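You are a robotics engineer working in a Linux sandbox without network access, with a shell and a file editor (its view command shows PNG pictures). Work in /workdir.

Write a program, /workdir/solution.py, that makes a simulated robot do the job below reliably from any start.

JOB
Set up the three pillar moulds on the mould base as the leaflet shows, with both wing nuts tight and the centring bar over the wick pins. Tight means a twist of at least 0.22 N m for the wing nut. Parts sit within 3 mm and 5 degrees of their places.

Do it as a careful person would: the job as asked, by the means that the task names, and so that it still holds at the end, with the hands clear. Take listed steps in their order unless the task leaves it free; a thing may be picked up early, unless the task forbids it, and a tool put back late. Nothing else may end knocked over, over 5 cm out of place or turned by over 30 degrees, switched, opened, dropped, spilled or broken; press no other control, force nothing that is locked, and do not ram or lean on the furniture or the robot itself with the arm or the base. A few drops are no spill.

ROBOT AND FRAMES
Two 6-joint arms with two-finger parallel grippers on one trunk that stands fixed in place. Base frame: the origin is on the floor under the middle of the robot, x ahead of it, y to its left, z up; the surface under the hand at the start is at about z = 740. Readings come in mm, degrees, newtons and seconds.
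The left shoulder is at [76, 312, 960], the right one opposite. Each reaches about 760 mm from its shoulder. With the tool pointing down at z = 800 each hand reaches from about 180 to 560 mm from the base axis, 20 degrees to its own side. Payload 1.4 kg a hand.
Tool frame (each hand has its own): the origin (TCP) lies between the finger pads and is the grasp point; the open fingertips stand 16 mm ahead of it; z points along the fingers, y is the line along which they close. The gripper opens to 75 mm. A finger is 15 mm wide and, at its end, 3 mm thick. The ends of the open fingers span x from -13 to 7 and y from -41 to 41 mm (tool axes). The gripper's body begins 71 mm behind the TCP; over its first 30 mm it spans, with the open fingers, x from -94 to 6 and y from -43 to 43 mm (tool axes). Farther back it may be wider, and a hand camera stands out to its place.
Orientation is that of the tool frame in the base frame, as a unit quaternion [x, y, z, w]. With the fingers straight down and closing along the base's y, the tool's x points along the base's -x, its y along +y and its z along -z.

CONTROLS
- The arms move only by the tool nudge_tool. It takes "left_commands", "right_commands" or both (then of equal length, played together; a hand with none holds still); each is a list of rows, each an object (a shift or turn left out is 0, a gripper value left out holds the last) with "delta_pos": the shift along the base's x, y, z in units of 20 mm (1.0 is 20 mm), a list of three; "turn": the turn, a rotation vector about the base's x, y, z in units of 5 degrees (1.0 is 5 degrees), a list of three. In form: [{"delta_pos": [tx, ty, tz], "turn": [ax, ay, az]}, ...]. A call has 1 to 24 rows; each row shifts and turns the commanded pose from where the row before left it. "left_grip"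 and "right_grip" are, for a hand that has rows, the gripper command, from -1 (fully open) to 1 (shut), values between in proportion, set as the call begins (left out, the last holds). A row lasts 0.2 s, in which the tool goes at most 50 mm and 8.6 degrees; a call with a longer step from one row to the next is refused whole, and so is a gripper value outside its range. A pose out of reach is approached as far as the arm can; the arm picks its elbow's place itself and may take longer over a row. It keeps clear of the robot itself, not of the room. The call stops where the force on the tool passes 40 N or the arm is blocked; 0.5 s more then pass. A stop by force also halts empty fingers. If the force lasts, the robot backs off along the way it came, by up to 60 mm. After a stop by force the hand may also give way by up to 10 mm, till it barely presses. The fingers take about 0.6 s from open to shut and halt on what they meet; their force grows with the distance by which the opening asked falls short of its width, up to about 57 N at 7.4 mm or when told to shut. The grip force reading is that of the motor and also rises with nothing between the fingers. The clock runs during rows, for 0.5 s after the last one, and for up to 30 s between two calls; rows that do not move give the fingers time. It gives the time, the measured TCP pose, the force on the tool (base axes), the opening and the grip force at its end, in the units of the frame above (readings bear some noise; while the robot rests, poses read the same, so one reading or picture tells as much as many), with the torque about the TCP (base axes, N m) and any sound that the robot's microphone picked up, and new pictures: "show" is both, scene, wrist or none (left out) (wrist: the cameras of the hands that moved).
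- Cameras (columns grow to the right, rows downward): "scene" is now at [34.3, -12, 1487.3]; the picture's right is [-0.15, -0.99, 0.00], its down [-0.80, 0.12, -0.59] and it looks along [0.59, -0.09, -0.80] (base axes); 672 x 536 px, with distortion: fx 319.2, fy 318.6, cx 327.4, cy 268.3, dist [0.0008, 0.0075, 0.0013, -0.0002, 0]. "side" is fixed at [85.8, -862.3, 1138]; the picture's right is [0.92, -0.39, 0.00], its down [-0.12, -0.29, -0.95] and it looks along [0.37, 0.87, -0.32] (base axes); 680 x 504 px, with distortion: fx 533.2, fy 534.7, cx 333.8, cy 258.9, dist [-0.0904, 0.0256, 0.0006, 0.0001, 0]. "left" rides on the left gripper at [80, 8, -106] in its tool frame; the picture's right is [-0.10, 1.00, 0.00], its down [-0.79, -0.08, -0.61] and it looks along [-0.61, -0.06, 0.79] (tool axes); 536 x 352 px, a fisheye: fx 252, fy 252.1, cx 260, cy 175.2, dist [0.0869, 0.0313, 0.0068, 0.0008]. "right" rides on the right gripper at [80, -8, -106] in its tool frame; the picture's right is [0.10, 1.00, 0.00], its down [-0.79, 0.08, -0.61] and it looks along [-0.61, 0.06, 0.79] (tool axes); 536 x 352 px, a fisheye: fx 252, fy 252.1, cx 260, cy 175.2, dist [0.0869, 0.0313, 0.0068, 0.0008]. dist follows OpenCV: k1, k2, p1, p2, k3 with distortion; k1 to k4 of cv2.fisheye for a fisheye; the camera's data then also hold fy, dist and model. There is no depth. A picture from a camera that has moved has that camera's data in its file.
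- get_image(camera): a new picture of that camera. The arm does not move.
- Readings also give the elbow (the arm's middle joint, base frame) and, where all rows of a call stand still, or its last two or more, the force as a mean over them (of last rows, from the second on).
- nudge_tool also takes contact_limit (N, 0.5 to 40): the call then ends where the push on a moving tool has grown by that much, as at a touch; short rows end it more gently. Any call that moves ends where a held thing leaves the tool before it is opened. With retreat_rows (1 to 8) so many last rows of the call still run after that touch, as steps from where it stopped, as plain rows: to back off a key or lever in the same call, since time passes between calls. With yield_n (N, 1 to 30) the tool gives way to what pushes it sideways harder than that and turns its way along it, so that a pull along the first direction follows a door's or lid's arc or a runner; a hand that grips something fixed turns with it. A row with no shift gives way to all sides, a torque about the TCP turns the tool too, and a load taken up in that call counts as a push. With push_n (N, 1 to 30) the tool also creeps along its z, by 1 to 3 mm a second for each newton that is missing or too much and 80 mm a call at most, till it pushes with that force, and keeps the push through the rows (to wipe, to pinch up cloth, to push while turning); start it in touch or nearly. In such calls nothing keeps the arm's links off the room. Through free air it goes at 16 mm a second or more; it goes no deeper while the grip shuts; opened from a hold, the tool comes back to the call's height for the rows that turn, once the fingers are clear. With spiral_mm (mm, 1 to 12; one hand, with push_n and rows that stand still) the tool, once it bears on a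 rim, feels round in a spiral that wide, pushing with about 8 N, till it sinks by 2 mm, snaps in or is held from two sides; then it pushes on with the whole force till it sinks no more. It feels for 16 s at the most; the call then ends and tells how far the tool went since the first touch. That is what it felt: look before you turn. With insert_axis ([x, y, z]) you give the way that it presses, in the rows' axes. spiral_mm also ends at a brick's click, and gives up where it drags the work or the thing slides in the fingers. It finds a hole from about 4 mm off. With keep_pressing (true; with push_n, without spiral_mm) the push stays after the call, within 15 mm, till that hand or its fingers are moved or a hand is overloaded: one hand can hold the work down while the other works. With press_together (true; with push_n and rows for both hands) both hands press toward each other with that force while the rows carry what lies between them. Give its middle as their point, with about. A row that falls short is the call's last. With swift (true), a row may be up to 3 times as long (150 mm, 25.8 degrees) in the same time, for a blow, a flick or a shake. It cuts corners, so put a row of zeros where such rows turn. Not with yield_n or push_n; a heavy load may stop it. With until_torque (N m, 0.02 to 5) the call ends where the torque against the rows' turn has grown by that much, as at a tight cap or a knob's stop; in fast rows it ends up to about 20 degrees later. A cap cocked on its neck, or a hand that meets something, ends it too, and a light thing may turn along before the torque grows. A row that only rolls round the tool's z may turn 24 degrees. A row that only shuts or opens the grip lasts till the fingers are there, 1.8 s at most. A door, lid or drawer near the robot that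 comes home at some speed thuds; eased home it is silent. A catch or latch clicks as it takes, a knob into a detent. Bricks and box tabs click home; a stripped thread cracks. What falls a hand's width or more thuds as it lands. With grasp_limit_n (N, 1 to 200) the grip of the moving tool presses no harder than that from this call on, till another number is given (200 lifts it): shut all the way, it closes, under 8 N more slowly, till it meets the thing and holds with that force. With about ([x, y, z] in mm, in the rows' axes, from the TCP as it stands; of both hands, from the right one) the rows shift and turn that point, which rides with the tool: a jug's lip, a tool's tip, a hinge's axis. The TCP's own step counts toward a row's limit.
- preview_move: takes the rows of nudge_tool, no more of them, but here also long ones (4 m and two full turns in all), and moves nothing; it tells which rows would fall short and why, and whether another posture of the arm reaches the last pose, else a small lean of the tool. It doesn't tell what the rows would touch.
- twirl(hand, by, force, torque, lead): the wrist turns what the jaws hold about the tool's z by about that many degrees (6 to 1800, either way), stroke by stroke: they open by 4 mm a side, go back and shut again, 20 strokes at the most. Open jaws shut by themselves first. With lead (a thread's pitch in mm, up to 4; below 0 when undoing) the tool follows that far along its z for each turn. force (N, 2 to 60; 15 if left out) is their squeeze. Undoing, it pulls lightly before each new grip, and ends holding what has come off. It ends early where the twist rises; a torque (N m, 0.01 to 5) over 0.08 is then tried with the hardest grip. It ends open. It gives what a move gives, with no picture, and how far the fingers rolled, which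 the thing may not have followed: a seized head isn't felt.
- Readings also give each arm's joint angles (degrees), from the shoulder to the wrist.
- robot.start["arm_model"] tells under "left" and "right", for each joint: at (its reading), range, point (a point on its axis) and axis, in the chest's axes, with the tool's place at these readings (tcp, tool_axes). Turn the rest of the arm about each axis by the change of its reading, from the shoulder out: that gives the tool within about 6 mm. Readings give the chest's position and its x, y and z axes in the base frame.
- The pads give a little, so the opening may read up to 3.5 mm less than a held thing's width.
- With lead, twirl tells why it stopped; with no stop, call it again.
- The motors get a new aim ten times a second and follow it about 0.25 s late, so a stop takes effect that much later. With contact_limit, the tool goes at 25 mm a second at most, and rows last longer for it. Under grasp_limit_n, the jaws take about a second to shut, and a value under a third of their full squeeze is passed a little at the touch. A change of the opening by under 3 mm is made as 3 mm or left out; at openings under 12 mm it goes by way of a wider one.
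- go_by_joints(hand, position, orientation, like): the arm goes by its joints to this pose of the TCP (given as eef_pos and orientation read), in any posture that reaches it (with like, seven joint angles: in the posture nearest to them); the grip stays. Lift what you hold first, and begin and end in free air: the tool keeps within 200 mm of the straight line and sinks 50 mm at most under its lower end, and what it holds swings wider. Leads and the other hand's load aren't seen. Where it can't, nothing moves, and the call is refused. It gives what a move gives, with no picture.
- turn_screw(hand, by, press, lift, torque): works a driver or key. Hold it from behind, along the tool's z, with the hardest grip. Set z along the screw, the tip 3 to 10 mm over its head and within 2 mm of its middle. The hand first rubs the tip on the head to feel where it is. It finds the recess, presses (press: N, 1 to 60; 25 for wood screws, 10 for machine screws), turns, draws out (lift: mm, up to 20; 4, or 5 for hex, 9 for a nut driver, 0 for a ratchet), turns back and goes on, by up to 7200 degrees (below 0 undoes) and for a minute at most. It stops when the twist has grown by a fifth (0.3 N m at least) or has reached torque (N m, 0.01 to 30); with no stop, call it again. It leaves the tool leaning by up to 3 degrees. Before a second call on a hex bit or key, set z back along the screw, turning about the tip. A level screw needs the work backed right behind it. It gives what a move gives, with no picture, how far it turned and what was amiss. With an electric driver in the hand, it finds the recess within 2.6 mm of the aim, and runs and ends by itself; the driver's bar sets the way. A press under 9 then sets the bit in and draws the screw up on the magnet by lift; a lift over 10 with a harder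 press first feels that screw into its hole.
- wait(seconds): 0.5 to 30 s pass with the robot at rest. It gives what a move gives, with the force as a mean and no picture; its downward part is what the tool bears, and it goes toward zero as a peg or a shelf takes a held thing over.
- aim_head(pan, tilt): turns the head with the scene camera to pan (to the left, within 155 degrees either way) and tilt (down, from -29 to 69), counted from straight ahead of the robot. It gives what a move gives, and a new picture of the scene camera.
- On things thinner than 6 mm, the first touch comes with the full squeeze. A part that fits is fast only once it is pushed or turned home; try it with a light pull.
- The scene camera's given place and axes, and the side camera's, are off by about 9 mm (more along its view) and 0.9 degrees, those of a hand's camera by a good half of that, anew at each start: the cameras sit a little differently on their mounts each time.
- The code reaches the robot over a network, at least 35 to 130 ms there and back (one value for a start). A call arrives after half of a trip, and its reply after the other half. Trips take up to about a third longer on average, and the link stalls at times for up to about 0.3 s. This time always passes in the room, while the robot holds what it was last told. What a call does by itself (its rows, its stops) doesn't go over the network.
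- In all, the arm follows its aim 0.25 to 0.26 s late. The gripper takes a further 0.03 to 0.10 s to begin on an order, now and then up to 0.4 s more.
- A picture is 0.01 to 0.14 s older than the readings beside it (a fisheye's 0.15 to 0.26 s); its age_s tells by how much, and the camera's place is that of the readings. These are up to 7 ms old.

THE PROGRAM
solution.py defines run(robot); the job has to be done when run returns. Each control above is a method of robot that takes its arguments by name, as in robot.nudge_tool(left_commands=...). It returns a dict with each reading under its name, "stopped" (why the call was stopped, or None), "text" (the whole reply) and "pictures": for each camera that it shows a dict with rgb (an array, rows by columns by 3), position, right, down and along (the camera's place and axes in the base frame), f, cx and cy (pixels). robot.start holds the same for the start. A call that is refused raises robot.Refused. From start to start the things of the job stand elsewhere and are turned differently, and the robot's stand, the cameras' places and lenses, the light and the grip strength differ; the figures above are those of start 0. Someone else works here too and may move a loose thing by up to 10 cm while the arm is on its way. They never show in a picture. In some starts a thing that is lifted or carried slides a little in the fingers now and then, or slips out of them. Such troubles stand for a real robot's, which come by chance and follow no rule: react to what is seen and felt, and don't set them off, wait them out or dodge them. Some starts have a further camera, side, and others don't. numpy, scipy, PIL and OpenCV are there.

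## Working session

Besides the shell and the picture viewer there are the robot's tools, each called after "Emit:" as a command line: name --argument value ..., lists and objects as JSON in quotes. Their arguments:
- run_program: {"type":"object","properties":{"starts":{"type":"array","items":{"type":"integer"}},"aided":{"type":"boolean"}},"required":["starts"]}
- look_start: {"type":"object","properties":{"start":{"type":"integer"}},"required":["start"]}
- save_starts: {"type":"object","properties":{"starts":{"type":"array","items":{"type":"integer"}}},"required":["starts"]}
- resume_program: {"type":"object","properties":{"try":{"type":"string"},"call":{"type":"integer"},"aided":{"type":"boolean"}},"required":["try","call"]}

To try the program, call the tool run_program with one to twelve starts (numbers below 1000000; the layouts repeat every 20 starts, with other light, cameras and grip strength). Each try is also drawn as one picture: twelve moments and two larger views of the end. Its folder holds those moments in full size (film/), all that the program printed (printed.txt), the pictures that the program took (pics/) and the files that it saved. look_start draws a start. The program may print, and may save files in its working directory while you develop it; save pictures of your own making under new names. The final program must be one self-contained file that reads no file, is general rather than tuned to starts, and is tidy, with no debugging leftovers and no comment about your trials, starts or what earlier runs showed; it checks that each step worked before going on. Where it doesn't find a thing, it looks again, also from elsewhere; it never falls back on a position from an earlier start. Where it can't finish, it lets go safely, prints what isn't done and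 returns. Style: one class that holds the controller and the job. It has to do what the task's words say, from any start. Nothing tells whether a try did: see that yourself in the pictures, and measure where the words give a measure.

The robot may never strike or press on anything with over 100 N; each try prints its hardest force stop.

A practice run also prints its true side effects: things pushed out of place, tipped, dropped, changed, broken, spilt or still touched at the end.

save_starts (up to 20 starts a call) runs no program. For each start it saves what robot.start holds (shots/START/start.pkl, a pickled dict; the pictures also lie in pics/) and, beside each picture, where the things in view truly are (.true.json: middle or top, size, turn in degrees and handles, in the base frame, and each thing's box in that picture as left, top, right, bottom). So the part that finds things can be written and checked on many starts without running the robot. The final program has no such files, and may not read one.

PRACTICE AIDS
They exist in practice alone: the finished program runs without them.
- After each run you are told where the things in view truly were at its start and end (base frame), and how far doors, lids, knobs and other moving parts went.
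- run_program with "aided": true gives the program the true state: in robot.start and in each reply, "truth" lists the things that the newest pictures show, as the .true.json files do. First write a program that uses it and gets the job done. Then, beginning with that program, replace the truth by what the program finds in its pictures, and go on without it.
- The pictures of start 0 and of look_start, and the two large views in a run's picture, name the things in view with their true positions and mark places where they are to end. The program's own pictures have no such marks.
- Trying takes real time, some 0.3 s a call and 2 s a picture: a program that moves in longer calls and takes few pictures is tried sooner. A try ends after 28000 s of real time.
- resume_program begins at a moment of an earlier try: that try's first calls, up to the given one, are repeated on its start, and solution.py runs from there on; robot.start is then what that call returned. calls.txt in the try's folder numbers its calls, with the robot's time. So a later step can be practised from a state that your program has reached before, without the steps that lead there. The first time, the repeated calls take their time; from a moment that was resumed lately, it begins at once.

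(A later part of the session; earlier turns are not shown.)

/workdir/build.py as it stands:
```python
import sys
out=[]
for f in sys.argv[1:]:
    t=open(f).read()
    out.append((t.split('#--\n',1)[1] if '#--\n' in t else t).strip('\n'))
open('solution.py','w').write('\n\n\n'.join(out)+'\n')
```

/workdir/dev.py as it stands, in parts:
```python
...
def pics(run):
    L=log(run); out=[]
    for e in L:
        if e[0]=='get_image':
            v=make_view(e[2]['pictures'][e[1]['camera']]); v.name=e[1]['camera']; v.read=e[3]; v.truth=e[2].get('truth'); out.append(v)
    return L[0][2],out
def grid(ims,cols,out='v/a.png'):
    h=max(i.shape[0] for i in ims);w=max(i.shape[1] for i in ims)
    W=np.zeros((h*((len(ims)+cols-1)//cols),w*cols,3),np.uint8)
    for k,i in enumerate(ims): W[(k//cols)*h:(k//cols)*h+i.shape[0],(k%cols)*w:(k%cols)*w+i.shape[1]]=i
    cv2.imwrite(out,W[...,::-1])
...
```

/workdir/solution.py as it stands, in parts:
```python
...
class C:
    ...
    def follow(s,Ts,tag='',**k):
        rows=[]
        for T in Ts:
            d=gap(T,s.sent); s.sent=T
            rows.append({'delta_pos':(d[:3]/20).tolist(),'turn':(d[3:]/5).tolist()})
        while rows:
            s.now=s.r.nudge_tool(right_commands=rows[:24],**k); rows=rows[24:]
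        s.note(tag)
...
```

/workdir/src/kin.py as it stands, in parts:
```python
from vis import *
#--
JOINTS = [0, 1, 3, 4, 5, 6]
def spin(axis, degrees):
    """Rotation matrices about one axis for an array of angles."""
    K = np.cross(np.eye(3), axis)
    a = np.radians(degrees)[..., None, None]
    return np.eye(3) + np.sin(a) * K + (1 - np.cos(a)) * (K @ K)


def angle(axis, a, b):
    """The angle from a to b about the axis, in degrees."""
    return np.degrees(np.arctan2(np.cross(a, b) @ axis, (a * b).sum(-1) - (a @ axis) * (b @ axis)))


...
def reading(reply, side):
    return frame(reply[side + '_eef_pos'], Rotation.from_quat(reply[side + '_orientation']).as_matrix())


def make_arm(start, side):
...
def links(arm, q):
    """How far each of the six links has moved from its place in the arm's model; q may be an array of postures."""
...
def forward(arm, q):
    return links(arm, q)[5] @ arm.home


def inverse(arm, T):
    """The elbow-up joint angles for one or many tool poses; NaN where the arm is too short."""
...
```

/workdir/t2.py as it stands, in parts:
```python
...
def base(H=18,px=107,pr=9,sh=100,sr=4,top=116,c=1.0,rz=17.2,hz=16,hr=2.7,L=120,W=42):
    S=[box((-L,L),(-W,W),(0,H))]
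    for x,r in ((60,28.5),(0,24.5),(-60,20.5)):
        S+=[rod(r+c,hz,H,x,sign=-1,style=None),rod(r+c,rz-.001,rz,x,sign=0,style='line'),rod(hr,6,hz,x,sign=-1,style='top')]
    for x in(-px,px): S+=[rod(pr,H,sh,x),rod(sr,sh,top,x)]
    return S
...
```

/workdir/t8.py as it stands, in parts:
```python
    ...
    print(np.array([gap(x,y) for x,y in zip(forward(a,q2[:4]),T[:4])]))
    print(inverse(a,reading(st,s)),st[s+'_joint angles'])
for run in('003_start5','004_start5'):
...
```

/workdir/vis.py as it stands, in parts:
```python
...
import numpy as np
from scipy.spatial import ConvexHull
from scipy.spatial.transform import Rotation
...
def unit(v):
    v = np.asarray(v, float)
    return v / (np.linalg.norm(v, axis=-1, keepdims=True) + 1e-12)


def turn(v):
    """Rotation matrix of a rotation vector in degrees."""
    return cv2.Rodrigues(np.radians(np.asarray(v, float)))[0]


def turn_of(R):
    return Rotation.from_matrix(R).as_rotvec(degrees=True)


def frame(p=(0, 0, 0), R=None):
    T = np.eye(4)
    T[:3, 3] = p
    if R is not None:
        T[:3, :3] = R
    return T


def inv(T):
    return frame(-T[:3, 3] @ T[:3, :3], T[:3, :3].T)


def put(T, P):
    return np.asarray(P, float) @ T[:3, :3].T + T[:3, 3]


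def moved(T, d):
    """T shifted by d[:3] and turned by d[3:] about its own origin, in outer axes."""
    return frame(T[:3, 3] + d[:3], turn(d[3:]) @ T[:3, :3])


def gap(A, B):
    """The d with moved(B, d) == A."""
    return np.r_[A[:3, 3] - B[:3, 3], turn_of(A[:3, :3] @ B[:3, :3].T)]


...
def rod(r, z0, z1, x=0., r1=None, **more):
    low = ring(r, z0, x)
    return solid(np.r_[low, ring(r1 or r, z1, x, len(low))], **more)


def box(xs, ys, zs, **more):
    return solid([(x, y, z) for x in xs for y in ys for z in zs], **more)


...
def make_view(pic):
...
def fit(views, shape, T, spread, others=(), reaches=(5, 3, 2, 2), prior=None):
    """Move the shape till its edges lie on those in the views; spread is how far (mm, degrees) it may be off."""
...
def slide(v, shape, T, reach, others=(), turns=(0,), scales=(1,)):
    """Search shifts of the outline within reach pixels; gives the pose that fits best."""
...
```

```bash
cd /workdir; cat > t9.py <<'E'
import sys; sys.path.insert(0,'src')
from kin import *
import pickle
np.set_printoptions(precision=2,suppress=True,linewidth=170,floatmode='fixed',sign=' ')
L=pickle.load(open('runs/007_start19/log.pkl','rb')); p=L[0][3]
for i,(tag,t,qc,qr,F,st,S,R) in enumerate(L):
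    if i<62 and tag!='back' or i>112: print('%-5s'%tag,t,qc-qr,gap(R,S)[:3],*([R[:3,3],F,st] if i>112 else []))
E
python t9.py
```

```text
big   3.0 [ 0.11  0.50 -0.50  0.53  0.19  0.40] [ 0.34 -0.36  0.96]
wait  4.6 [ 0.11  0.49 -0.43  0.48  0.19  0.41] [ 0.44 -0.36  1.16]
wait  6.3 [ 0.10  0.48 -0.42  0.47  0.19  0.39] [ 0.44 -0.26  1.16]
wait  7.9 [ 0.10  0.46 -0.38  0.46  0.19  0.40] [ 0.54 -0.26  1.16]
wait  9.5 [ 0.10  0.46 -0.38  0.46  0.19  0.40] [ 0.54 -0.26  1.16]
zero  10.4 [ 0.08  0.45 -0.36  0.45  0.19  0.49] [ 0.54 -0.16  1.16]
zero  11.2 [ 0.08  0.45 -0.36  0.45  0.19  0.49] [ 0.54 -0.16  1.16]
zero  12.0 [ 0.08  0.45 -0.36  0.45  0.19  0.49] [ 0.54 -0.16  1.16]
big   15.1 [ 0.05  0.53 -0.47  0.59  0.16  0.46] [ 0.64 -0.06  1.16]
step  15.9 [ 0.06  0.53 -0.34  0.28  0.04  0.02] [ 0.15 -0.27  1.87]
step  16.7 [ 0.13  0.57 -0.31  0.36  0.19  0.09] [ 0.67 -0.18  2.17]
step  17.6 [ 0.11  0.63 -0.54  0.36  0.09  0.06] [-0.31 -0.59  1.68]
step  18.4 [ 0.16  0.30 -0.30  0.19  0.12  0.23] [-0.09 -0.90  0.69]
step  19.2 [ 0.27  0.55 -0.58  0.49  0.24  0.22] [ 0.13 -1.20  0.99]
step  20.1 [ 0.25  0.22 -0.06  0.01  0.17  0.31] [ 0.35 -1.31  1.20]
step  20.9 [ 0.37  0.47 -0.31  0.32  0.39  0.43] [ 0.67 -1.42  1.60]
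step  21.7 [ 0.28  0.42 -0.44  0.35  0.40  0.46] [-0.00 -1.02  0.81]
step  22.6 [ 0.37  0.52 -0.45  0.41  0.55  0.54] [ 0.32 -1.13  1.41]
step  23.4 [ 0.36  0.28 -0.11  0.28  0.52  0.65] [ 1.15 -1.03  1.21]
step  24.4 [ 0.14  0.07  0.02  0.05  0.11  0.08] [ 0.58 -0.53  0.52]
step  25.2 [ 0.29  0.12  0.02  0.08  0.40  0.22] [ 0.81 -0.63  0.82]
step  26.0 [ 0.16  0.19 -0.05 -0.10  0.31  0.09] [-0.36 -0.34  1.12]
step  26.8 [ 0.23  0.32 -0.15  0.09  0.32  0.15] [ 0.17 -0.64  1.42]
step  27.7 [ 0.08  0.17 -0.00 -0.06  0.17  0.00] [-0.06 -0.04  1.12]
step  28.5 [-0.03 -0.00  0.19 -0.23  0.02 -0.10] [-0.09  0.27  0.82]
step  29.4 [-0.29 -0.28  0.49 -0.55 -0.20 -0.26] [-0.62  1.37  0.42]
step  30.2 [-0.12 -0.26  0.46 -0.47 -0.07 -0.30] [-0.15  0.77  0.41]
step  31.0 [-0.20 -0.42  0.63 -0.62 -0.22 -0.38] [-0.18  0.87  0.11]
step  31.9 [-0.14 -0.44  0.17 -0.06 -0.09 -0.32] [-0.10  0.88 -2.09]
step  32.7 [-0.25 -0.71  0.46 -0.38 -0.32 -0.43] [-0.33  0.98 -2.50]
step  33.6 [-0.23 -0.65  0.46 -0.40 -0.29 -0.52] [-0.35  0.99 -2.10]
step  34.4 [-0.28 -0.80  0.73 -0.67 -0.44 -0.57] [-0.27  0.90 -1.91]
step  35.2 [-0.15 -0.54  0.48 -0.42 -0.13 -0.08] [-0.19  0.60 -1.31]
step  36.0 [-0.16 -0.47  0.39 -0.26 -0.14 -0.20] [ 0.09  0.81 -1.32]
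step  36.9 [-0.13 -0.36  0.19 -0.15 -0.11 -0.06] [-0.23  0.52 -1.43]
step  37.7 [-0.31 -0.43  0.14 -0.22 -0.37 -0.25] [-0.95  0.93 -2.03]
step  38.6 [-0.22 -0.60  0.37 -0.35 -0.30 -0.27] [-0.46  0.64 -2.14]
fwd1  40.4 [ 0.15  0.79 -0.78  0.49  0.08 -0.01] [-0.66 -0.96  1.66]
fwd1  42.3 [ 0.28  0.75 -0.79  0.58  0.19  0.24] [-0.26 -1.56  1.36]
fwd1  44.2 [ 0.18  0.69 -0.53  0.35  0.08  0.36] [-0.16 -1.26  2.06]
fwd1  46.1 [ 0.32  0.82 -0.90  0.58  0.08  0.28] [-0.56 -2.26  1.36]
fwd3  48.4 [ 0.18  0.43 -0.27  0.23  0.11  0.02] [ 0.34 -0.76  1.56]
fwd3  50.7 [ 0.32  0.42 -0.20  0.13  0.37  0.27] [ 0.34 -1.16  1.86]
fwd3  53.0 [ 0.20  0.21  0.07 -0.18  0.33  0.15] [-0.06 -0.46  1.76]
fwd3  55.5 [ 0.21  0.48 -0.34  0.29  0.22  0.39] [ 0.24 -0.96  1.56]
fwd6  58.3 [ 0.31  0.33 -0.05  0.04  0.26  0.27] [ 0.64 -1.36  1.86]
fwd6  61.2 [ 0.35  0.33 -0.08 -0.16  0.33  0.42] [-0.26 -1.76  1.96]
fwd6  64.2 [ 0.38  0.25 -0.00  0.07  0.26  0.22] [ 1.04 -1.66  1.56]
fwd6  67.0 [ 0.49  0.28  0.09 -0.02  0.37  0.56] [ 1.24 -2.26  2.16]
big   70.1 [ 0.59  0.37 -0.09 -0.53  0.11  0.03] [ 0.07 -5.49  2.28]
fwd6  122.3 [ 0.39  0.38 -0.08 -0.00  0.42  0.25] [ 1.27 -2.09  2.68] [ 539.10 -110.50  857.30] [3.7, 0.5, -0.1] None
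over  125.3 [-0.05 -0.25  0.38 -0.04 -0.14  0.41] [ 1.70 -0.12  0.10] [ 331.70 -235.10  870.10] [4.0, 0.7, -0.5] None
down  127.0 [ 0.01  0.38  0.46 -0.63 -0.16  0.01] [ 2.00 -0.10  3.20] [ 332.00 -235.10  773.20] [-0.3, -0.2, 0.7] None
touch 129.3 [ 0.13  5.61  1.20 -6.67  0.09  0.02] [  1.90   0.00  32.80] [ 331.90 -235.00  764.80] [1.7, 1.8, -0.8] stopped in row 9 (right hand): the force on the tool changed by as much as was asked; the commanded pose now lies on the row's line, as far along as the tool got
still 130.4 [-0.05  0.03 -0.19  0.27 -0.02  0.06] [-0.20  0.10 -0.50] [ 331.70 -234.90  764.30] [1.9, 0.6, 1.2] None
up3   131.2 [-0.05 -0.31 -0.35  0.66  0.00  0.07] [-0.90  0.00 -2.70] [ 331.00 -235.00  765.10] [2.7, 1.4, -0.5] None
up3   132.0 [ 0.03 -0.23 -0.48  0.48  0.05  0.03] [-2.20 -0.50 -2.50] [ 329.70 -235.50  768.30] [2.4, 1.1, -2.3] None
up    132.9 [ 0.12 -0.12 -0.45  0.48  0.14  0.12] [-1.60 -0.60 -1.90] [ 328.40 -235.60  768.10] [1.0, -0.2, -1.0] None
touch 134.8 [ 0.03  6.00  0.45 -6.52  0.25  0.03] [-1.80  0.20 32.80] [ 328.20 -234.80  764.80] [0.8, -0.4, -0.8] stopped in row 7 (right hand): the force on the tool changed by as much as was asked; the commanded pose now lies on the row's line, as far along as the tool got
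still 135.9 [ 0.05  0.01 -0.05  0.04 -0.00  0.05] [-0.10 -0.30 -0.10] [ 328.10 -235.10  764.70] [0.2, 1.2, -0.3] None
up3   136.7 [ 0.15 -0.31 -0.23  0.54 -0.00  0.03] [-0.30 -0.80 -2.30] [ 327.90 -235.60  765.50] [1.0, 0.0, -2.1] None
up3   137.6 [ 0.07 -0.20 -0.31  0.40  0.02  0.07] [-1.20 -0.60 -1.90] [ 327.00 -235.40  768.90] [0.1, 0.1, -1.1] None
up    138.4 [ 0.09  0.17 -0.13  0.05 -0.14  0.09] [ 0.00 -0.90  0.40] [ 330.00 -235.90  770.40] [-0.8, 0.2, 0.0] None
```

```bash
cd /workdir; cat > t10.py <<'E'
import sys; sys.path.insert(0,'src')
from kin import *
from dev import *
st,V=pics('003_start18')
R=[v for v in V if v.name=='right']
op=[v.read['right_opening'] for v in R]; print(np.round(op))
m=np.max([v.rgb for v,o in zip(R,op) if o>70],0)
ims=[m]+[v.rgb for v,o in zip(R,op) if o<70][:3]
g=lambda im:cv2.resize((255*(im[150:352,90:450]/255.)**.55).astype(np.uint8)[::-1,::-1],None,fx=2,fy=2,interpolation=cv2.INTER_CUBIC)
grid([g(i) for i in ims],2)
E
python t10.py
```

```text
[75. 75. 75. 75. 75. 75. 75. 75. 75. 75. 75. 75. 75. 75. 75. 75. 75. 75.
 75. 75. 75. 75. 75. 75. 50. 25.  0.]
```

View /workdir/v/a.png

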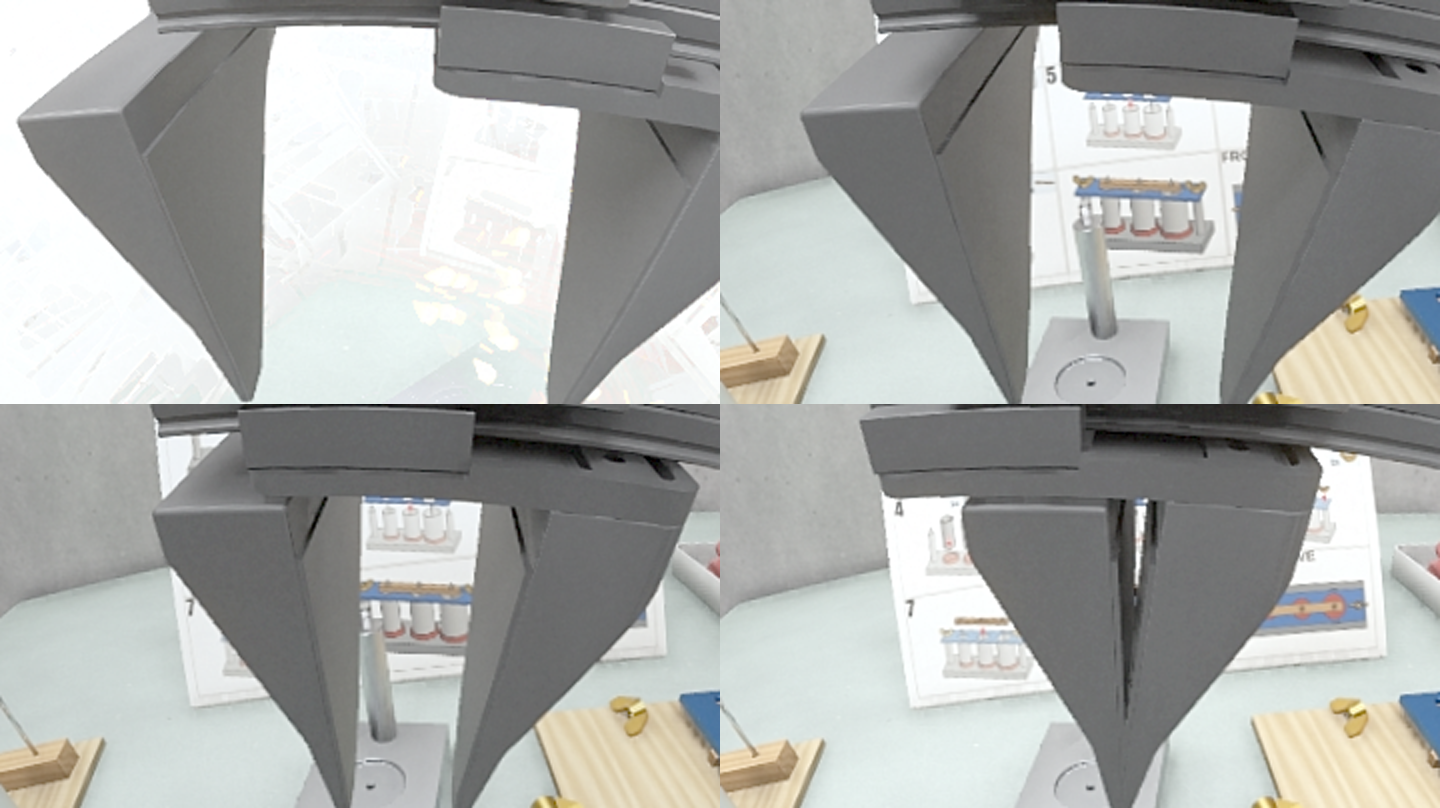

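```bash
cd /workdir; python - <<'E'
import pickle,numpy as np
for i in range(20):
    s=pickle.load(open(f'shots/{i}/start.pkl','rb'))
    print(i,s['left_eef_pos'],s['right_eef_pos'],s['head pan, tilt'],s['left_opening'],np.round(s['pictures']['scene']['position']))
E
python - <<'E'
import cv2,numpy as np
ims=[cv2.imread(f'/workdir/shots/{i}/pics/000_scene.png')[40:470,:] for i in (9,10,19,6)]
cv2.imwrite('/workdir/v/a.png',np.vstack([np.hstack(ims[:2]),np.hstack(ims[2:])]))
E
```

```text
0 [250.0, 480.2, 1011.5] [262.2, -75.7, 1013.3] [-8.5, 53.5] 75.0 [  34.  -12. 1487.]
1 [265.6, 455.4, 1010.4] [290.6, -166.7, 1012.7] [-14.2, 64.3] 75.0 [  19.  -16. 1473.]
2 [248.3, 473.4, 1012.0] [306.8, -132.0, 1013.1] [-3.7, 55.3] 75.0 [  33.   -5. 1484.]
3 [274.6, 444.5, 1010.8] [246.2, -477.0, 1012.7] [-18.2, 62.3] 74.9 [  20.  -22. 1476.]
4 [270.7, 454.3, 1011.0] [302.1, -141.8, 1012.8] [-12.9, 61.5] 75.0 [  23.  -16. 1477.]
5 [243.7, 483.9, 1011.1] [259.2, -87.4, 1012.7] [-9.8, 56.6] 75.0 [  30.  -13. 1483.]
6 [250.8, 475.9, 1012.0] [254.1, -99.5, 1013.2] [-7.3, 57.6] 74.9 [  30.  -10. 1482.]
7 [264.9, 455.8, 1011.2] [292.9, -160.2, 1013.1] [-3.0, 62.6] 75.0 [  24.   -4. 1475.]
8 [289.4, 423.3, 1011.4] [329.3, -269.7, 1012.9] [-22.2, 64.9] 75.0 [  15.  -25. 1472.]
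9 [242.8, 468.6, 1012.0] [315.3, -237.0, 1012.9] [-19.3, 60.0] 75.1 [  23.  -24. 1478.]
10 [274.9, 444.0, 1009.8] [287.9, -170.2, 1012.4] [-11.5, 58.7] 75.0 [  27.  -15. 1480.]
11 [262.0, 459.6, 1009.4] [261.1, -461.8, 1011.1] [-14.5, 62.5] 75.0 [  21.  -18. 1475.]
12 [219.3, 488.7, 1011.1] [289.1, -165.7, 1012.6] [-15.5, 50.9] 75.0 [  35.  -22. 1491.]
13 [238.9, 488.3, 1011.5] [259.5, -84.3, 1013.2] [-9.9, 62.1] 74.9 [  23.  -12. 1476.]
14 [269.7, 450.8, 1011.1] [283.8, -174.4, 1012.6] [-16.6, 64.9] 75.0 [  18.  -19. 1473.]
15 [290.5, 164.3, 1013.1] [263.3, -459.0, 1010.6] [-8.0, 59.5] 75.0 [  27.  -10. 1479.]
16 [305.2, 251.5, 1012.3] [269.1, -42.1, 1012.7] [-3.4, 63.1] 75.0 [  23.   -4. 1475.]
17 [240.0, 486.6, 1011.4] [254.0, -100.0, 1012.9] [-11.0, 59.0] 75.0 [  27.  -14. 1480.]
18 [236.6, 487.6, 1012.2] [282.0, -433.7, 1010.6] [-4.3, 56.0] 74.9 [  32.   -6. 1483.]
19 [263.7, 295.0, 1012.1] [396.8, -302.1, 883.9] [4.8, 56.9] 74.9 [  31.    6. 1483.]
```

View /workdir/v/a.png

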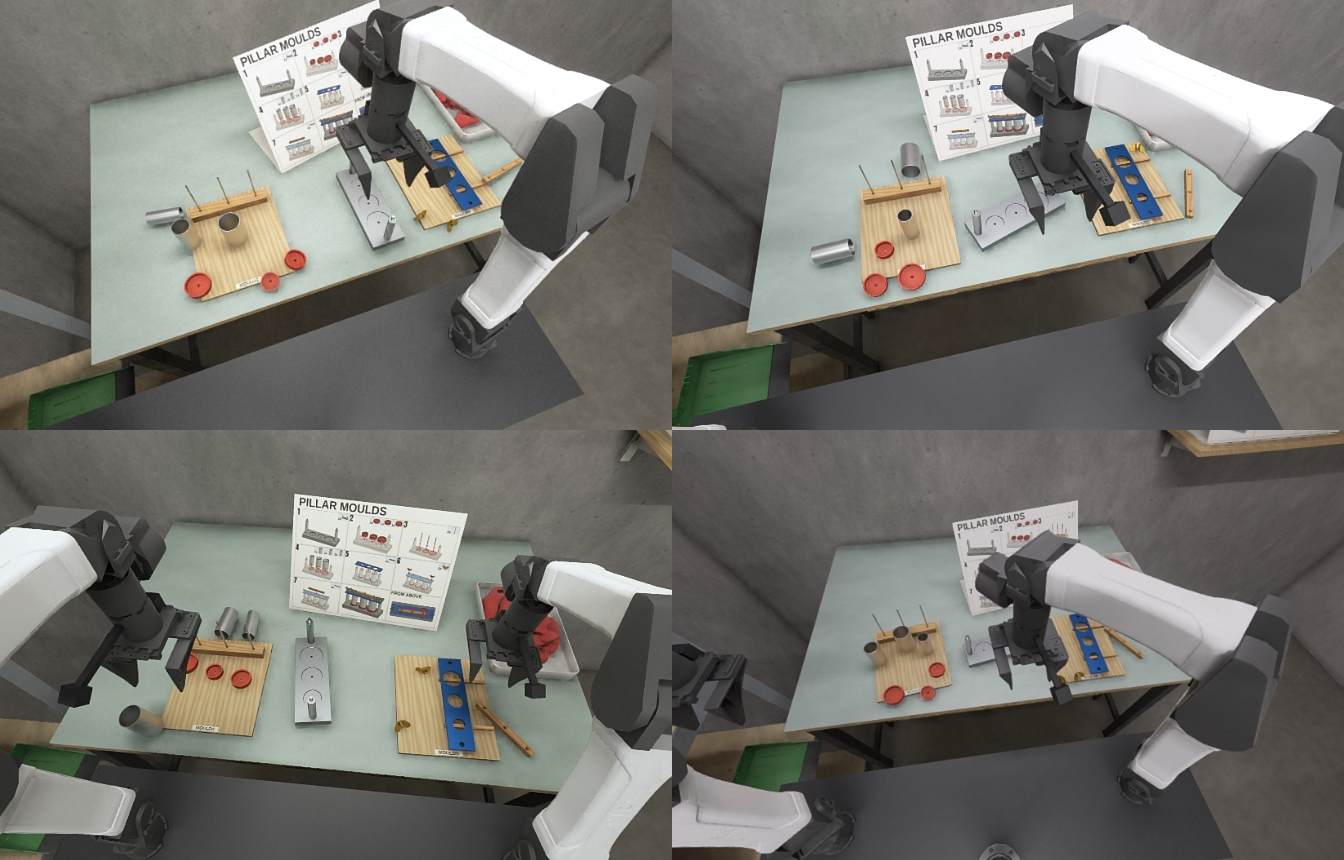

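```bash
cd /workdir; cp vis.py src/vis.py; sed -i 's/^from vis import \*/from vis import */' src/kin.py
cat >> src/kin.py <<'E'


def gravity(arm, q):
    """The torque (N m) of the arm's own weight at each joint."""
    L = links(arm, q)
    p = arm.points
    masses = [(1, .6, (p[1] + p[2]) / 2), (1, .7, p[2]), (2, .5, (p[2] + p[3]) / 2), (2, .4, p[3]), (3, .4, p[4]),
              (4, .4, p[5]), (5, .7, put(arm.home, [-35, 0, -85]))]
    torque = np.zeros(np.shape(q))
    for i in range(1, 6):
        lever = sum(kg * (L[k] @ [*at, 1] - L[i] @ [*p[i], 1]) for k, kg, at in masses if k >= i)[..., :3]
        torque[..., i] = (np.cross(lever, -.0098 * Z) * (L[i][..., :3, :3] @ arm.axes[i])).sum(-1)
    return torque


def between(A, B, step=30., degrees=6.):
    """Poses on the straight way from A to B, without A."""
    d = gap(B, A)
    n = int(max(np.linalg.norm(d[:3]) / step, np.linalg.norm(d[3:]) / degrees)) + 1
    return np.array([moved(A, d * (i + 1) / n) for i in range(n)])


def pointing(azimuth, tilt=0., roll=0.):
    """Tool axes that point down, leaning toward the azimuth by tilt and rolled about the tool's own z."""
    return spin(Z, azimuth) @ spin(Y, 180 - np.asarray(tilt, float)) @ spin(Z, roll)


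def frames(p, R):
    """An array of poses from arrays of places and axes."""
    T = np.zeros(np.broadcast_shapes(np.shape(p)[:-1], np.shape(R)[:-2]) + (4, 4))
    T[..., :3, :3], T[..., :3, 3], T[..., 3, 3] = R, p, 1
    return T


def spread(*axes):
    """All combinations of the given values, one flat array for each axis."""
    return [a.ravel() for a in np.meshgrid(*(np.asarray(a, float) for a in axes), indexing='ij')]


def room(arm, q):
    """How many degrees the postures keep from the joints' limits and from a stretched elbow."""
    limits = arm.limits + [[0, 0], [0, 0], [STRAIGHT, 0], [0, 0], [15, -15], [0, 0]]
    return np.nan_to_num(np.minimum(q - limits[:, 0], limits[:, 1] - q).min(-1), nan=-99)


def hand_balls(opening):
    """Balls (x, y, z, radius) in the tool frame that fill the fingers, and those that fill the rest of the hand."""
    fingers = []
    for z in (14.5, 11, 7, 2, -4, -11, -19, -28, -38, -48):
        r = np.interp(z, [-45, -5, 16], [13, 3.5, 1.5])
        back = np.interp(z, [-45, -38, -24, 0, 16], [-97, -70, -45, -20, -6])
        for x in np.linspace(back + r, 6.5 - r, int((6.5 - back) / max(1.8 * r, 4)) + 1):
            fingers += [(x, side * (opening / 2 + r), z, r) for side in (-1, 1)]
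    body = [(x, y, -71, 15) for x in (-85, -60, -34, -8) for y in (-32, -11, 11, 32)]
    body += [(-44, 0, z, 32) for z in (-110, -140, -170)] + [(85, 0, -117, 24), (50, 0, -120, 14), (15, 0, -120, 16)]
    return np.array(fingers + body, float)


def distance(thing, P):
    """Signed distance of points from a thing's blocks (middle, half sizes, whether round about z)."""
    Q = put(inv(thing.T), P)
    least = np.full(Q.shape[:-1], 1e3)
    for block in thing.blocks:
        d = abs(Q - block[:3])
        if block[6]:
            d[..., 0], d[..., 1] = np.hypot(d[..., 0], d[..., 1]), -1e3
        d -= block[3:6]
        least = np.minimum(least, np.linalg.norm(np.maximum(d, 0), axis=-1) + np.minimum(d.max(-1), 0))
    return least
E
sed -i 's/^JOINTS = .*/JOINTS = [0, 1, 3, 4, 5, 6]\nSTRAIGHT = 14/' src/kin.py
python - <<'E'
import sys; sys.path.insert(0,'/workdir/src')
from kin import *
import pickle
st=pickle.load(open('/workdir/shots/3/start.pkl','rb'))
for s in ('left','right'):
    a=make_arm(st,s); p=a.points
    print(angle(a.axes[1],p[2]-p[1],p[3]-p[2])-a.at[2], gravity(a,a.at), gravity(a,np.array([0,60,50,20,120,60.])), len(hand_balls(40)))
    print(inverse(a,frame(p[0]*[1,1,0]+[400,0,800],pointing(0,20,30))), put(inv(a.home),a.points).round(0))
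E
```

```text
-13.76855075485669 [ 0.00000000e+00  6.18162041e+00  5.39874239e+00  1.18923684e-01
 -3.77381206e-02  9.16905908e-04] [ 0.         14.29767758  6.67717309  1.39533636 -0.19386772 -0.0310806 ] 116
[  3.34774918  29.90649653 110.38229257  19.73784975  91.13573945
 -26.87559304] [[ 216. -145.   89.]
 [ 198. -135.   48.]
 [ 177. -120. -214.]
 [ -44.    1. -240.]
 [ -79.   19. -166.]
 [ -44.   -0. -131.]]
-13.758663968772794 [ 0.00000000e+00  6.01790303e+00  5.39481103e+00  1.14531981e-01
 -4.52959629e-02  7.49715771e-04] [ 0.         14.29702748  6.68069003  1.39514539 -0.19416011 -0.03132305] 116
[ -3.3545101   29.88425613 110.3857883   19.77178402  88.86325549
  26.87693065] [[ 187.  177.   92.]
 [ 171.  165.   51.]
 [ 157.  150. -212.]
 [ -44.   -1. -240.]
 [ -76.  -24. -166.]
 [ -44.   -0. -131.]]
```

```bash
cd /workdir; sed -i 's/^STRAIGHT = .*/STRAIGHT = 28/' src/kin.py
cat > src/shapes.py <<'E'
from kin import *
#--
TABLE, BOARD = 740., 749.
SIZES = {'large': (60, 28.5), 'medium': (0, 24.5), 'small': (-60, 20.5)}
POST, DECK, FLOOR, SHOULDER, STUD = 106., 20., 17., 101.8, 114.


def block(xs, ys, zs):
    return [np.mean(xs), np.mean(ys), np.mean(zs), np.ptp(xs) / 2, np.ptp(ys) / 2, np.ptp(zs) / 2, 0]


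def drum(r, z0, z1, x=0.):
    return [x, 0, (z0 + z1) / 2, r, r, (z1 - z0) / 2, 1]


def make_base():
    shape = [box((-120, 120), (-41.8, 41.8), (0, DECK))]
    blocks = [block((-120, 120), (-42, 42), (0, DECK))]
    for x, r in SIZES.values():
        shape += [rod(r + 1.1, 16.75, DECK, x, sign=-1, style=None), rod(r + 1.1, 18.74, 18.75, x, sign=0, style='line'),
                  rod(2.3, 6, 16.75, x, sign=-1, style='top')]
    for x in (-POST, POST):
        shape += [rod(8.75, DECK, SHOULDER, x), rod(3.8, SHOULDER, 113.5, x)]
        blocks += [drum(9, DECK, SHOULDER, x), drum(4, SHOULDER, 116, x)]
    return Bag(name='base', shape=shape, blocks=np.array(blocks), T=None)
E
cat > src/ctl.py <<'E'
from shapes import *
#--
MOUNT_SPREAD = np.array([5, 5, 12, .8, .8, .8])
SAG = np.array([0, .05, .05, .7, 1.2, .7])


class Moulds:
    def __init__(self, robot):
        self.robot, self.now = robot, robot.start
        self.arms = self.left, self.right = [make_arm(robot.start, side) for side in ('left', 'right')]
        for arm in self.arms:
            arm.sent = arm.goal = reading(self.now, arm.side)
            arm.lag, arm.offset, arm.sag = np.zeros(6), np.zeros(6), SAG
            arm.given = arm.mount = inv(arm.sent) @ make_view(robot.start['pictures'][arm.side]).T
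            arm.opening, arm.load, arm.sights = 75., None, []
        self.base = make_base()
        self.things = [self.base]

    def call(self, name, **arguments):
        self.now = getattr(self.robot, name)(**arguments)
        return self.now['stopped']

    def posture(self, arm):
        return np.array(self.now[arm.side + '_joint angles'])[JOINTS]

    def bend(self, arm, q):
        """How far the joints truly stand from their readings."""
        return arm.offset + arm.sag * gravity(arm, q)

    def pose(self, arm):
        """Where the tool truly is."""
        q = self.posture(arm)
        return forward(arm, q + self.bend(arm, q)) @ inv(forward(arm, q)) @ reading(self.now, arm.side)

    def follow(self, arm, path, **options):
        """Lead the tool through true poses; gives why it was stopped, if it was."""
        q = inverse(arm, path)
        aims = [moved(T, arm.lag) for T in forward(arm, q - self.bend(arm, q))]
        for first in range(0, len(aims), 24):
            part = [arm.sent] + aims[first:first + 24]
            steps = [gap(B, A) for A, B in zip(part, part[1:])]
            rows = [{'delta_pos': (d[:3] / 20).tolist(), 'turn': (d[3:] / 5).tolist()} for d in steps]
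            stopped = self.call('nudge_tool', **{arm.side + '_commands': rows}, **options)
            arm.sent, arm.goal = part[-1], path[first + len(rows) - 1]
            if stopped:
                arm.sent, arm.goal, arm.lag = reading(self.now, arm.side), self.pose(arm), np.zeros(6)
                return stopped

    def line(self, arm, T, step=25., **options):
        return self.follow(arm, between(arm.goal, T, step), **options)

    def grip(self, arm, opening, **options):
        arm.opening = opening
        self.call('nudge_tool', **{arm.side + '_commands': [{}], arm.side + '_grip': 1 - opening / 37.5}, **options)
        return self.now[arm.side + '_opening']

    def clearance(self, arm, poses, opening=None, load=None, skip=()):
        """The least distance of the hand and its load from the things around, for each pose."""
        balls = hand_balls(arm.opening if opening is None else opening)
        balls = balls if load is None else np.r_[balls, load]
        P = np.einsum('nij,mj->nmi', poses[:, :3, :3], balls[:, :3]) + poses[:, None, :3, 3]
        motor = [[*(arm.wrist + (arm.points[4] - arm.wrist) * k), 1] for k in (1, 1.7)]
        P = np.concatenate([P, (links(arm, inverse(arm, poses))[3] @ np.transpose(motor))[:, :3].swapaxes(1, 2)], 1)
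        radius = np.r_[balls[:, 3], 36, 36]
        least = (P[..., 2] - TABLE - radius).min(1)
        for thing in self.things:
            if thing.T is not None and not any(thing is other for other in skip):
                near = distance(thing, poses[:, :3, 3]) < 260
                if near.any():
                    least[near] = np.minimum(least[near], (distance(thing, P[near]) - radius).min(1))
        return least

    def raised(self, arm, T, rise):
        """The posture with the tool that much higher, drawn toward the shoulder as far as its reach needs."""
        inward = unit((arm.points[0] - T[:3, 3]) * [1, 1, 0])
        q = inverse(arm, frames(T[:3, 3] + Z * rise + np.outer(np.arange(0, 200, 10), inward), T[:3, :3]))
        fine = np.flatnonzero(room(arm, q) > min(2, room(arm, inverse(arm, T)) - .1))
        return q[fine[0]] if len(fine) else inverse(arm, T)

    def travel(self, arm, T, margin=20.):
        """Go to a pose by the lowest way that keeps clear of the things."""
        best = None
        for height in (0, 830, 870, 910, 950, 990, 1030, 1070):
            stations = [inverse(arm, arm.goal), *(self.raised(arm, E, max(0, height - E[2, 3])) for E in (arm.goal, T)),
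                        inverse(arm, T)]
            q = np.concatenate([np.linspace(a, b, 41) for a, b in zip(stations, stations[1:])])
            path = forward(arm, q)
            effort = np.maximum(np.linalg.norm(np.diff(path[:, :3, 3], axis=0), axis=1) / 38,
                                np.linalg.norm(turn_of(path[1:, :3, :3] @ path[:-1, :3, :3].swapaxes(1, 2)), axis=1) / 7)
            effort = np.r_[0, effort.cumsum()] + 1e-9 * np.arange(len(q))

            def sampled(n):
                return forward(arm, np.transpose([np.interp(np.linspace(0, effort[-1], n), effort, j) for j in q.T]))
            path = sampled(int(effort[-1] * 2) + 3)
            free = self.clearance(arm, path, load=arm.load)
            away = np.linalg.norm(path[:, None, :3, 3] - path[[0, -1], :3, 3], axis=2) * .3
            spare = (free - np.minimum(margin, (free[[0, -1]] + away - 1).min(1))).min()
            if best is None or spare > best[0]:
                best = spare, sampled(int(effort[-1]) + 2)[1:]
            if spare >= 0:
                break
        arm.lag = np.zeros(6)
        return self.follow(arm, best[1])

    def park(self, arm):
        side = np.sign(arm.points[0][1])
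        self.travel(arm, frame([225, side * 490, 1020], pointing(side * 49)))

    def look(self, arm):
        v = make_view(self.robot.get_image(camera=arm.side)['pictures'][arm.side])
        v.q, v.read, v.tool = self.posture(arm), reading(self.now, arm.side), self.pose(arm)
        v.T = v.tool @ arm.mount
        return v

    def vantages(self, arm, target, ranges, margin, count, taken=()):
        """Tool poses that look at a point from a spread of postures."""
        azimuth = angle(Z, X, target - arm.points[0])
        side, tilt, roll, stand = spread((-50, -25, 0, 25, 50), (0, 15, 30, 45, 60), range(-135, 136, 45), ranges)
        R = pointing(azimuth + side, tilt, roll)
        poses = frames(target - R[:, :, 2] * stand[:, None], R)
        q = inverse(arm, poses)
        fine = (room(arm, q) > 6) & (poses[:, :3, :3] @ arm.mount[:3, 3] @ Z > 20)
        fine[fine] = self.clearance(arm, poses[fine]) > margin
        poses, q = poses[fine], q[fine] * [2, .5, .5, 1, 1.5, .6]
        chosen = [np.argmin(tilt[fine] + abs(roll[fine]) + abs(side[fine]))] if fine.any() else []
        while 0 < len(chosen) < min(count, len(q)):
            chosen.append(np.linalg.norm(q[:, None] - q[chosen], axis=2).min(1).argmax())
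        return poses[chosen[:1] + sorted(chosen[1:], key=lambda i: q[i, 5])]

    def adjust(self):
        """Fit joint offsets, sag, camera mounts and the base's place to all sights of the base."""
        def misses(x):
            self.base.T = moved(self.guess, np.r_[x[:3], 0, 0, x[3]])
            out = [x[:4] / [20, 20, 1, 5]]
            for arm, y in zip(self.arms, x[4:].reshape(2, 3, 6)):
                arm.mount, arm.offset, arm.sag = arm.given @ frame(y[0, :3], turn(y[0, 3:])), y[1], SAG + y[2]
                out += [y[0] / MOUNT_SPREAD, y[1] / 1.2, y[2] / [.1, .06, .06, .4, .5, .5]]
                if arm.sights:
                    q = np.array([s.q for s in arm.sights])
                    for s, T in zip(arm.sights, forward(arm, q + self.bend(arm, q))):
                        out.append(s.weight @ gap(T @ s.rest @ arm.mount @ s.base, self.base.T))
            return np.concatenate(out)
        self.errors = least_squares(misses, self.errors, loss='soft_l1', f_scale=2, max_nfev=12).x
        return misses(self.errors)

    def sight_base(self, arm, reach):
        v = self.look(arm)
        T = slide(v, self.base.shape, self.base.T, reach, turns=(-4, 0, 4), scales=(.93, .97, 1.02))
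        found = fit([v], self.base.shape, T, [20] * 3 + [5] * 3, reaches=(6, 5, 3, 2, 2))
        if found.score > .5 and found.seen > 300:
            doubt = 4 * np.linalg.inv(found.info) + np.diag([.5, .5, .5, .12, .12, .2]) ** 2
            arm.sights.append(Bag(q=v.q, rest=inv(forward(arm, v.q)) @ v.read, base=inv(v.T) @ found.T,
                                  weight=np.linalg.cholesky(np.linalg.inv(doubt)).T))
            self.adjust()
        return v, found
E
sed -i 's/^from scipy.spatial import ConvexHull/from scipy.optimize import least_squares\nfrom scipy.spatial import ConvexHull/' src/vis.py
cat > x2.py <<'E'
import pickle
def run(robot):
    m=Moulds(robot); out=dict(cal=[],near=[],fing=[],start={k:v for k,v in robot.start.items()})
    for a in m.arms: m.park(a)
    r=robot.aim_head(pan=-8,tilt=58); out['scene']=r; truth=r['truth']
    m.now=r
    for t in truth:
        if t['name']=='mould base': m.guess=m.base.T=frame([*t['centre'][:2],740],turn(Z*t['yaw']))
        elif t.get('size') and t['centre'][2]<900:
            s=np.array(t['size']); R=max(s[:2])/2 if t['tilt']<10 else max(s)/2
            m.things.append(Bag(name=t['name'],T=frame(t['centre']),blocks=np.array([drum(R,-20,t['foot_top_z'][1]-t['centre'][2])])))
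    px=np.mean([t['centre'][0] for t in truth if t['name']=='wick pin'])
    m.things.append(Bag(name='leaflet',T=frame([px+110,0,740],turn(Y*15)),blocks=np.array([block((0,200),(-600,600),(0,300))])))
    m.things.append(Bag(name='plat',T=frame(),blocks=np.array([block((-200,150),(-500,500),(800,890)),block((-200,260),(470,900),(900,950))])))
    m.errors=np.zeros(40)
    for a in m.arms:
        P=m.vantages(a,m.base.T[:3,3]+[0,0,40],(130,170,220),45,11)
        for i,T in enumerate(P):
            m.travel(a,T,35); v,f=m.sight_base(a,45 if i<2 else 15)
            out['cal'].append(dict(side=a.side,rgb=v.rgb,q=v.q,read=v.read,sent=a.sent,T=v.T,found=f,F=m.now[a.side+'_force'],op=m.now[a.side+'_opening']))
        print(a.side,len(P),np.round([c['found'].score for c in out['cal'] if c['side']==a.side],2))
        names=[t for t in truth if any(k in t['name'] for k in(('seal','tube','pin') if a is m.left else('nut','bar','plate'))) and 'board' not in t['name']]
        for t in names:
            if t['name']=='wick pin' and any(c['name']=='wick pin' for c in out['near']): continue
            for T in m.vantages(a,np.array(t['centre'],float),(55,75,110) if 'nut' in t['name'] or 'seal' in t['name'] else (100,130),18,3 if a is m.right else 2):
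                m.travel(a,T); v=m.look(a)
                out['near'].append(dict(side=a.side,name=t['name'],truth=t,rgb=v.rgb,q=v.q,read=v.read,T=v.T))
        m.travel(a,P[0])
        for o in (45,15):
            op=m.grip(a,o); v=m.look(a); out['fing'].append(dict(side=a.side,rgb=v.rgb,op=op))
        m.grip(a,75); m.park(a)
    r=m.adjust(); print(np.round(m.errors[:4],1),np.round(m.errors[4:].reshape(6,6),2),r.std())
    out['errors']=m.errors; out['base']=m.base.T; out['arms']=m.arms
    pickle.dump(out,open('log.pkl','wb'))
E
python build.py src/vis.py src/kin.py src/shapes.py src/ctl.py x2.py
cat > fake.py <<'E'
# kinematic stand-in to catch plain bugs offline
import pickle,json,sys,numpy as np,importlib,time
import solution as S
class Fake:
    class Refused(Exception): pass
    def __init__(s,i):
        s.start=pickle.load(open(f'shots/{i}/start.pkl','rb')); s.now=dict(s.start)
        t=json.load(open(f'shots/{i}/pics/000_scene.true.json')); s.now['truth']=s.start['truth']=t if isinstance(t,list) else t['things']
        s.a={h:S.make_arm(s.start,h) for h in('left','right')}; s.T={h:S.reading(s.start,h) for h in s.a}; s.n=0
    def nudge_tool(s,**k):
        s.now=dict(s.now); s.n+=1
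        for h in s.a:
            for r in k.get(h+'_commands',[]):
                d=np.r_[np.array(r.get('delta_pos',[0,0,0]))*20,np.array(r.get('turn',[0,0,0]))*5]
                assert np.linalg.norm(d[:3])<50 and np.linalg.norm(d[3:])<8.6,d
                s.T[h]=S.moved(s.T[h],d); q=S.inverse(s.a[h],s.T[h]); assert S.room(s.a[h],q)>-5,q
                s.now[h+'_joint angles']=list(np.insert(q,2,0))
            s.now[h+'_eef_pos']=s.T[h][:3,3]; s.now[h+'_orientation']=S.Rotation.from_matrix(s.T[h][:3,:3]).as_quat()
        return s.now
    def aim_head(s,**k): return s.now
    def get_image(s,camera): return s.now
if __name__=='__main__':
    t=time.time(); f=Fake(int(sys.argv[1])); S.run(f); print(f.n,'calls',time.time()-t)
E
head -c 300 shots/0/pics/000_scene.true.json; mkdir -p tmp; python fake.py 5; rm -f log.pkl
```

```text
{"time_s": 0.0, "things": [{"name": "mould base", "centre": [400.0, -120.0, 798.0], "size": [240.0, 84.0, 116.0], "yaw": -178.0, "tilt": 0, "foot_top_z": [740.0, 856.0], "box": [328, 302, 378, 371]}, {"name": "small seal", "centre": [549.0, 208.0, 753.0], "size": [41.0, 41.0, 13.0], "yaw": -70.0, "tleft 11 [0.07 0.08 0.05 0.07 0.09 0.03 0.02 0.03 0.12 0.06 0.1 ]
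right 11 [0.11 0.1  0.1  0.13 0.12 0.12 0.11 0.1  0.1  0.1  0.13]
[0. 0. 0. 0.] [[0. 0. 0. 0. 0. 0.]
 [0. 0. 0. 0. 0. 0.]
 [0. 0. 0. 0. 0. 0.]
 [0. 0. 0. 0. 0. 0.]
 [0. 0. 0. 0. 0. 0.]
 [0. 0. 0. 0. 0. 0.]] 0.0
63 calls 6.288055658340454
```

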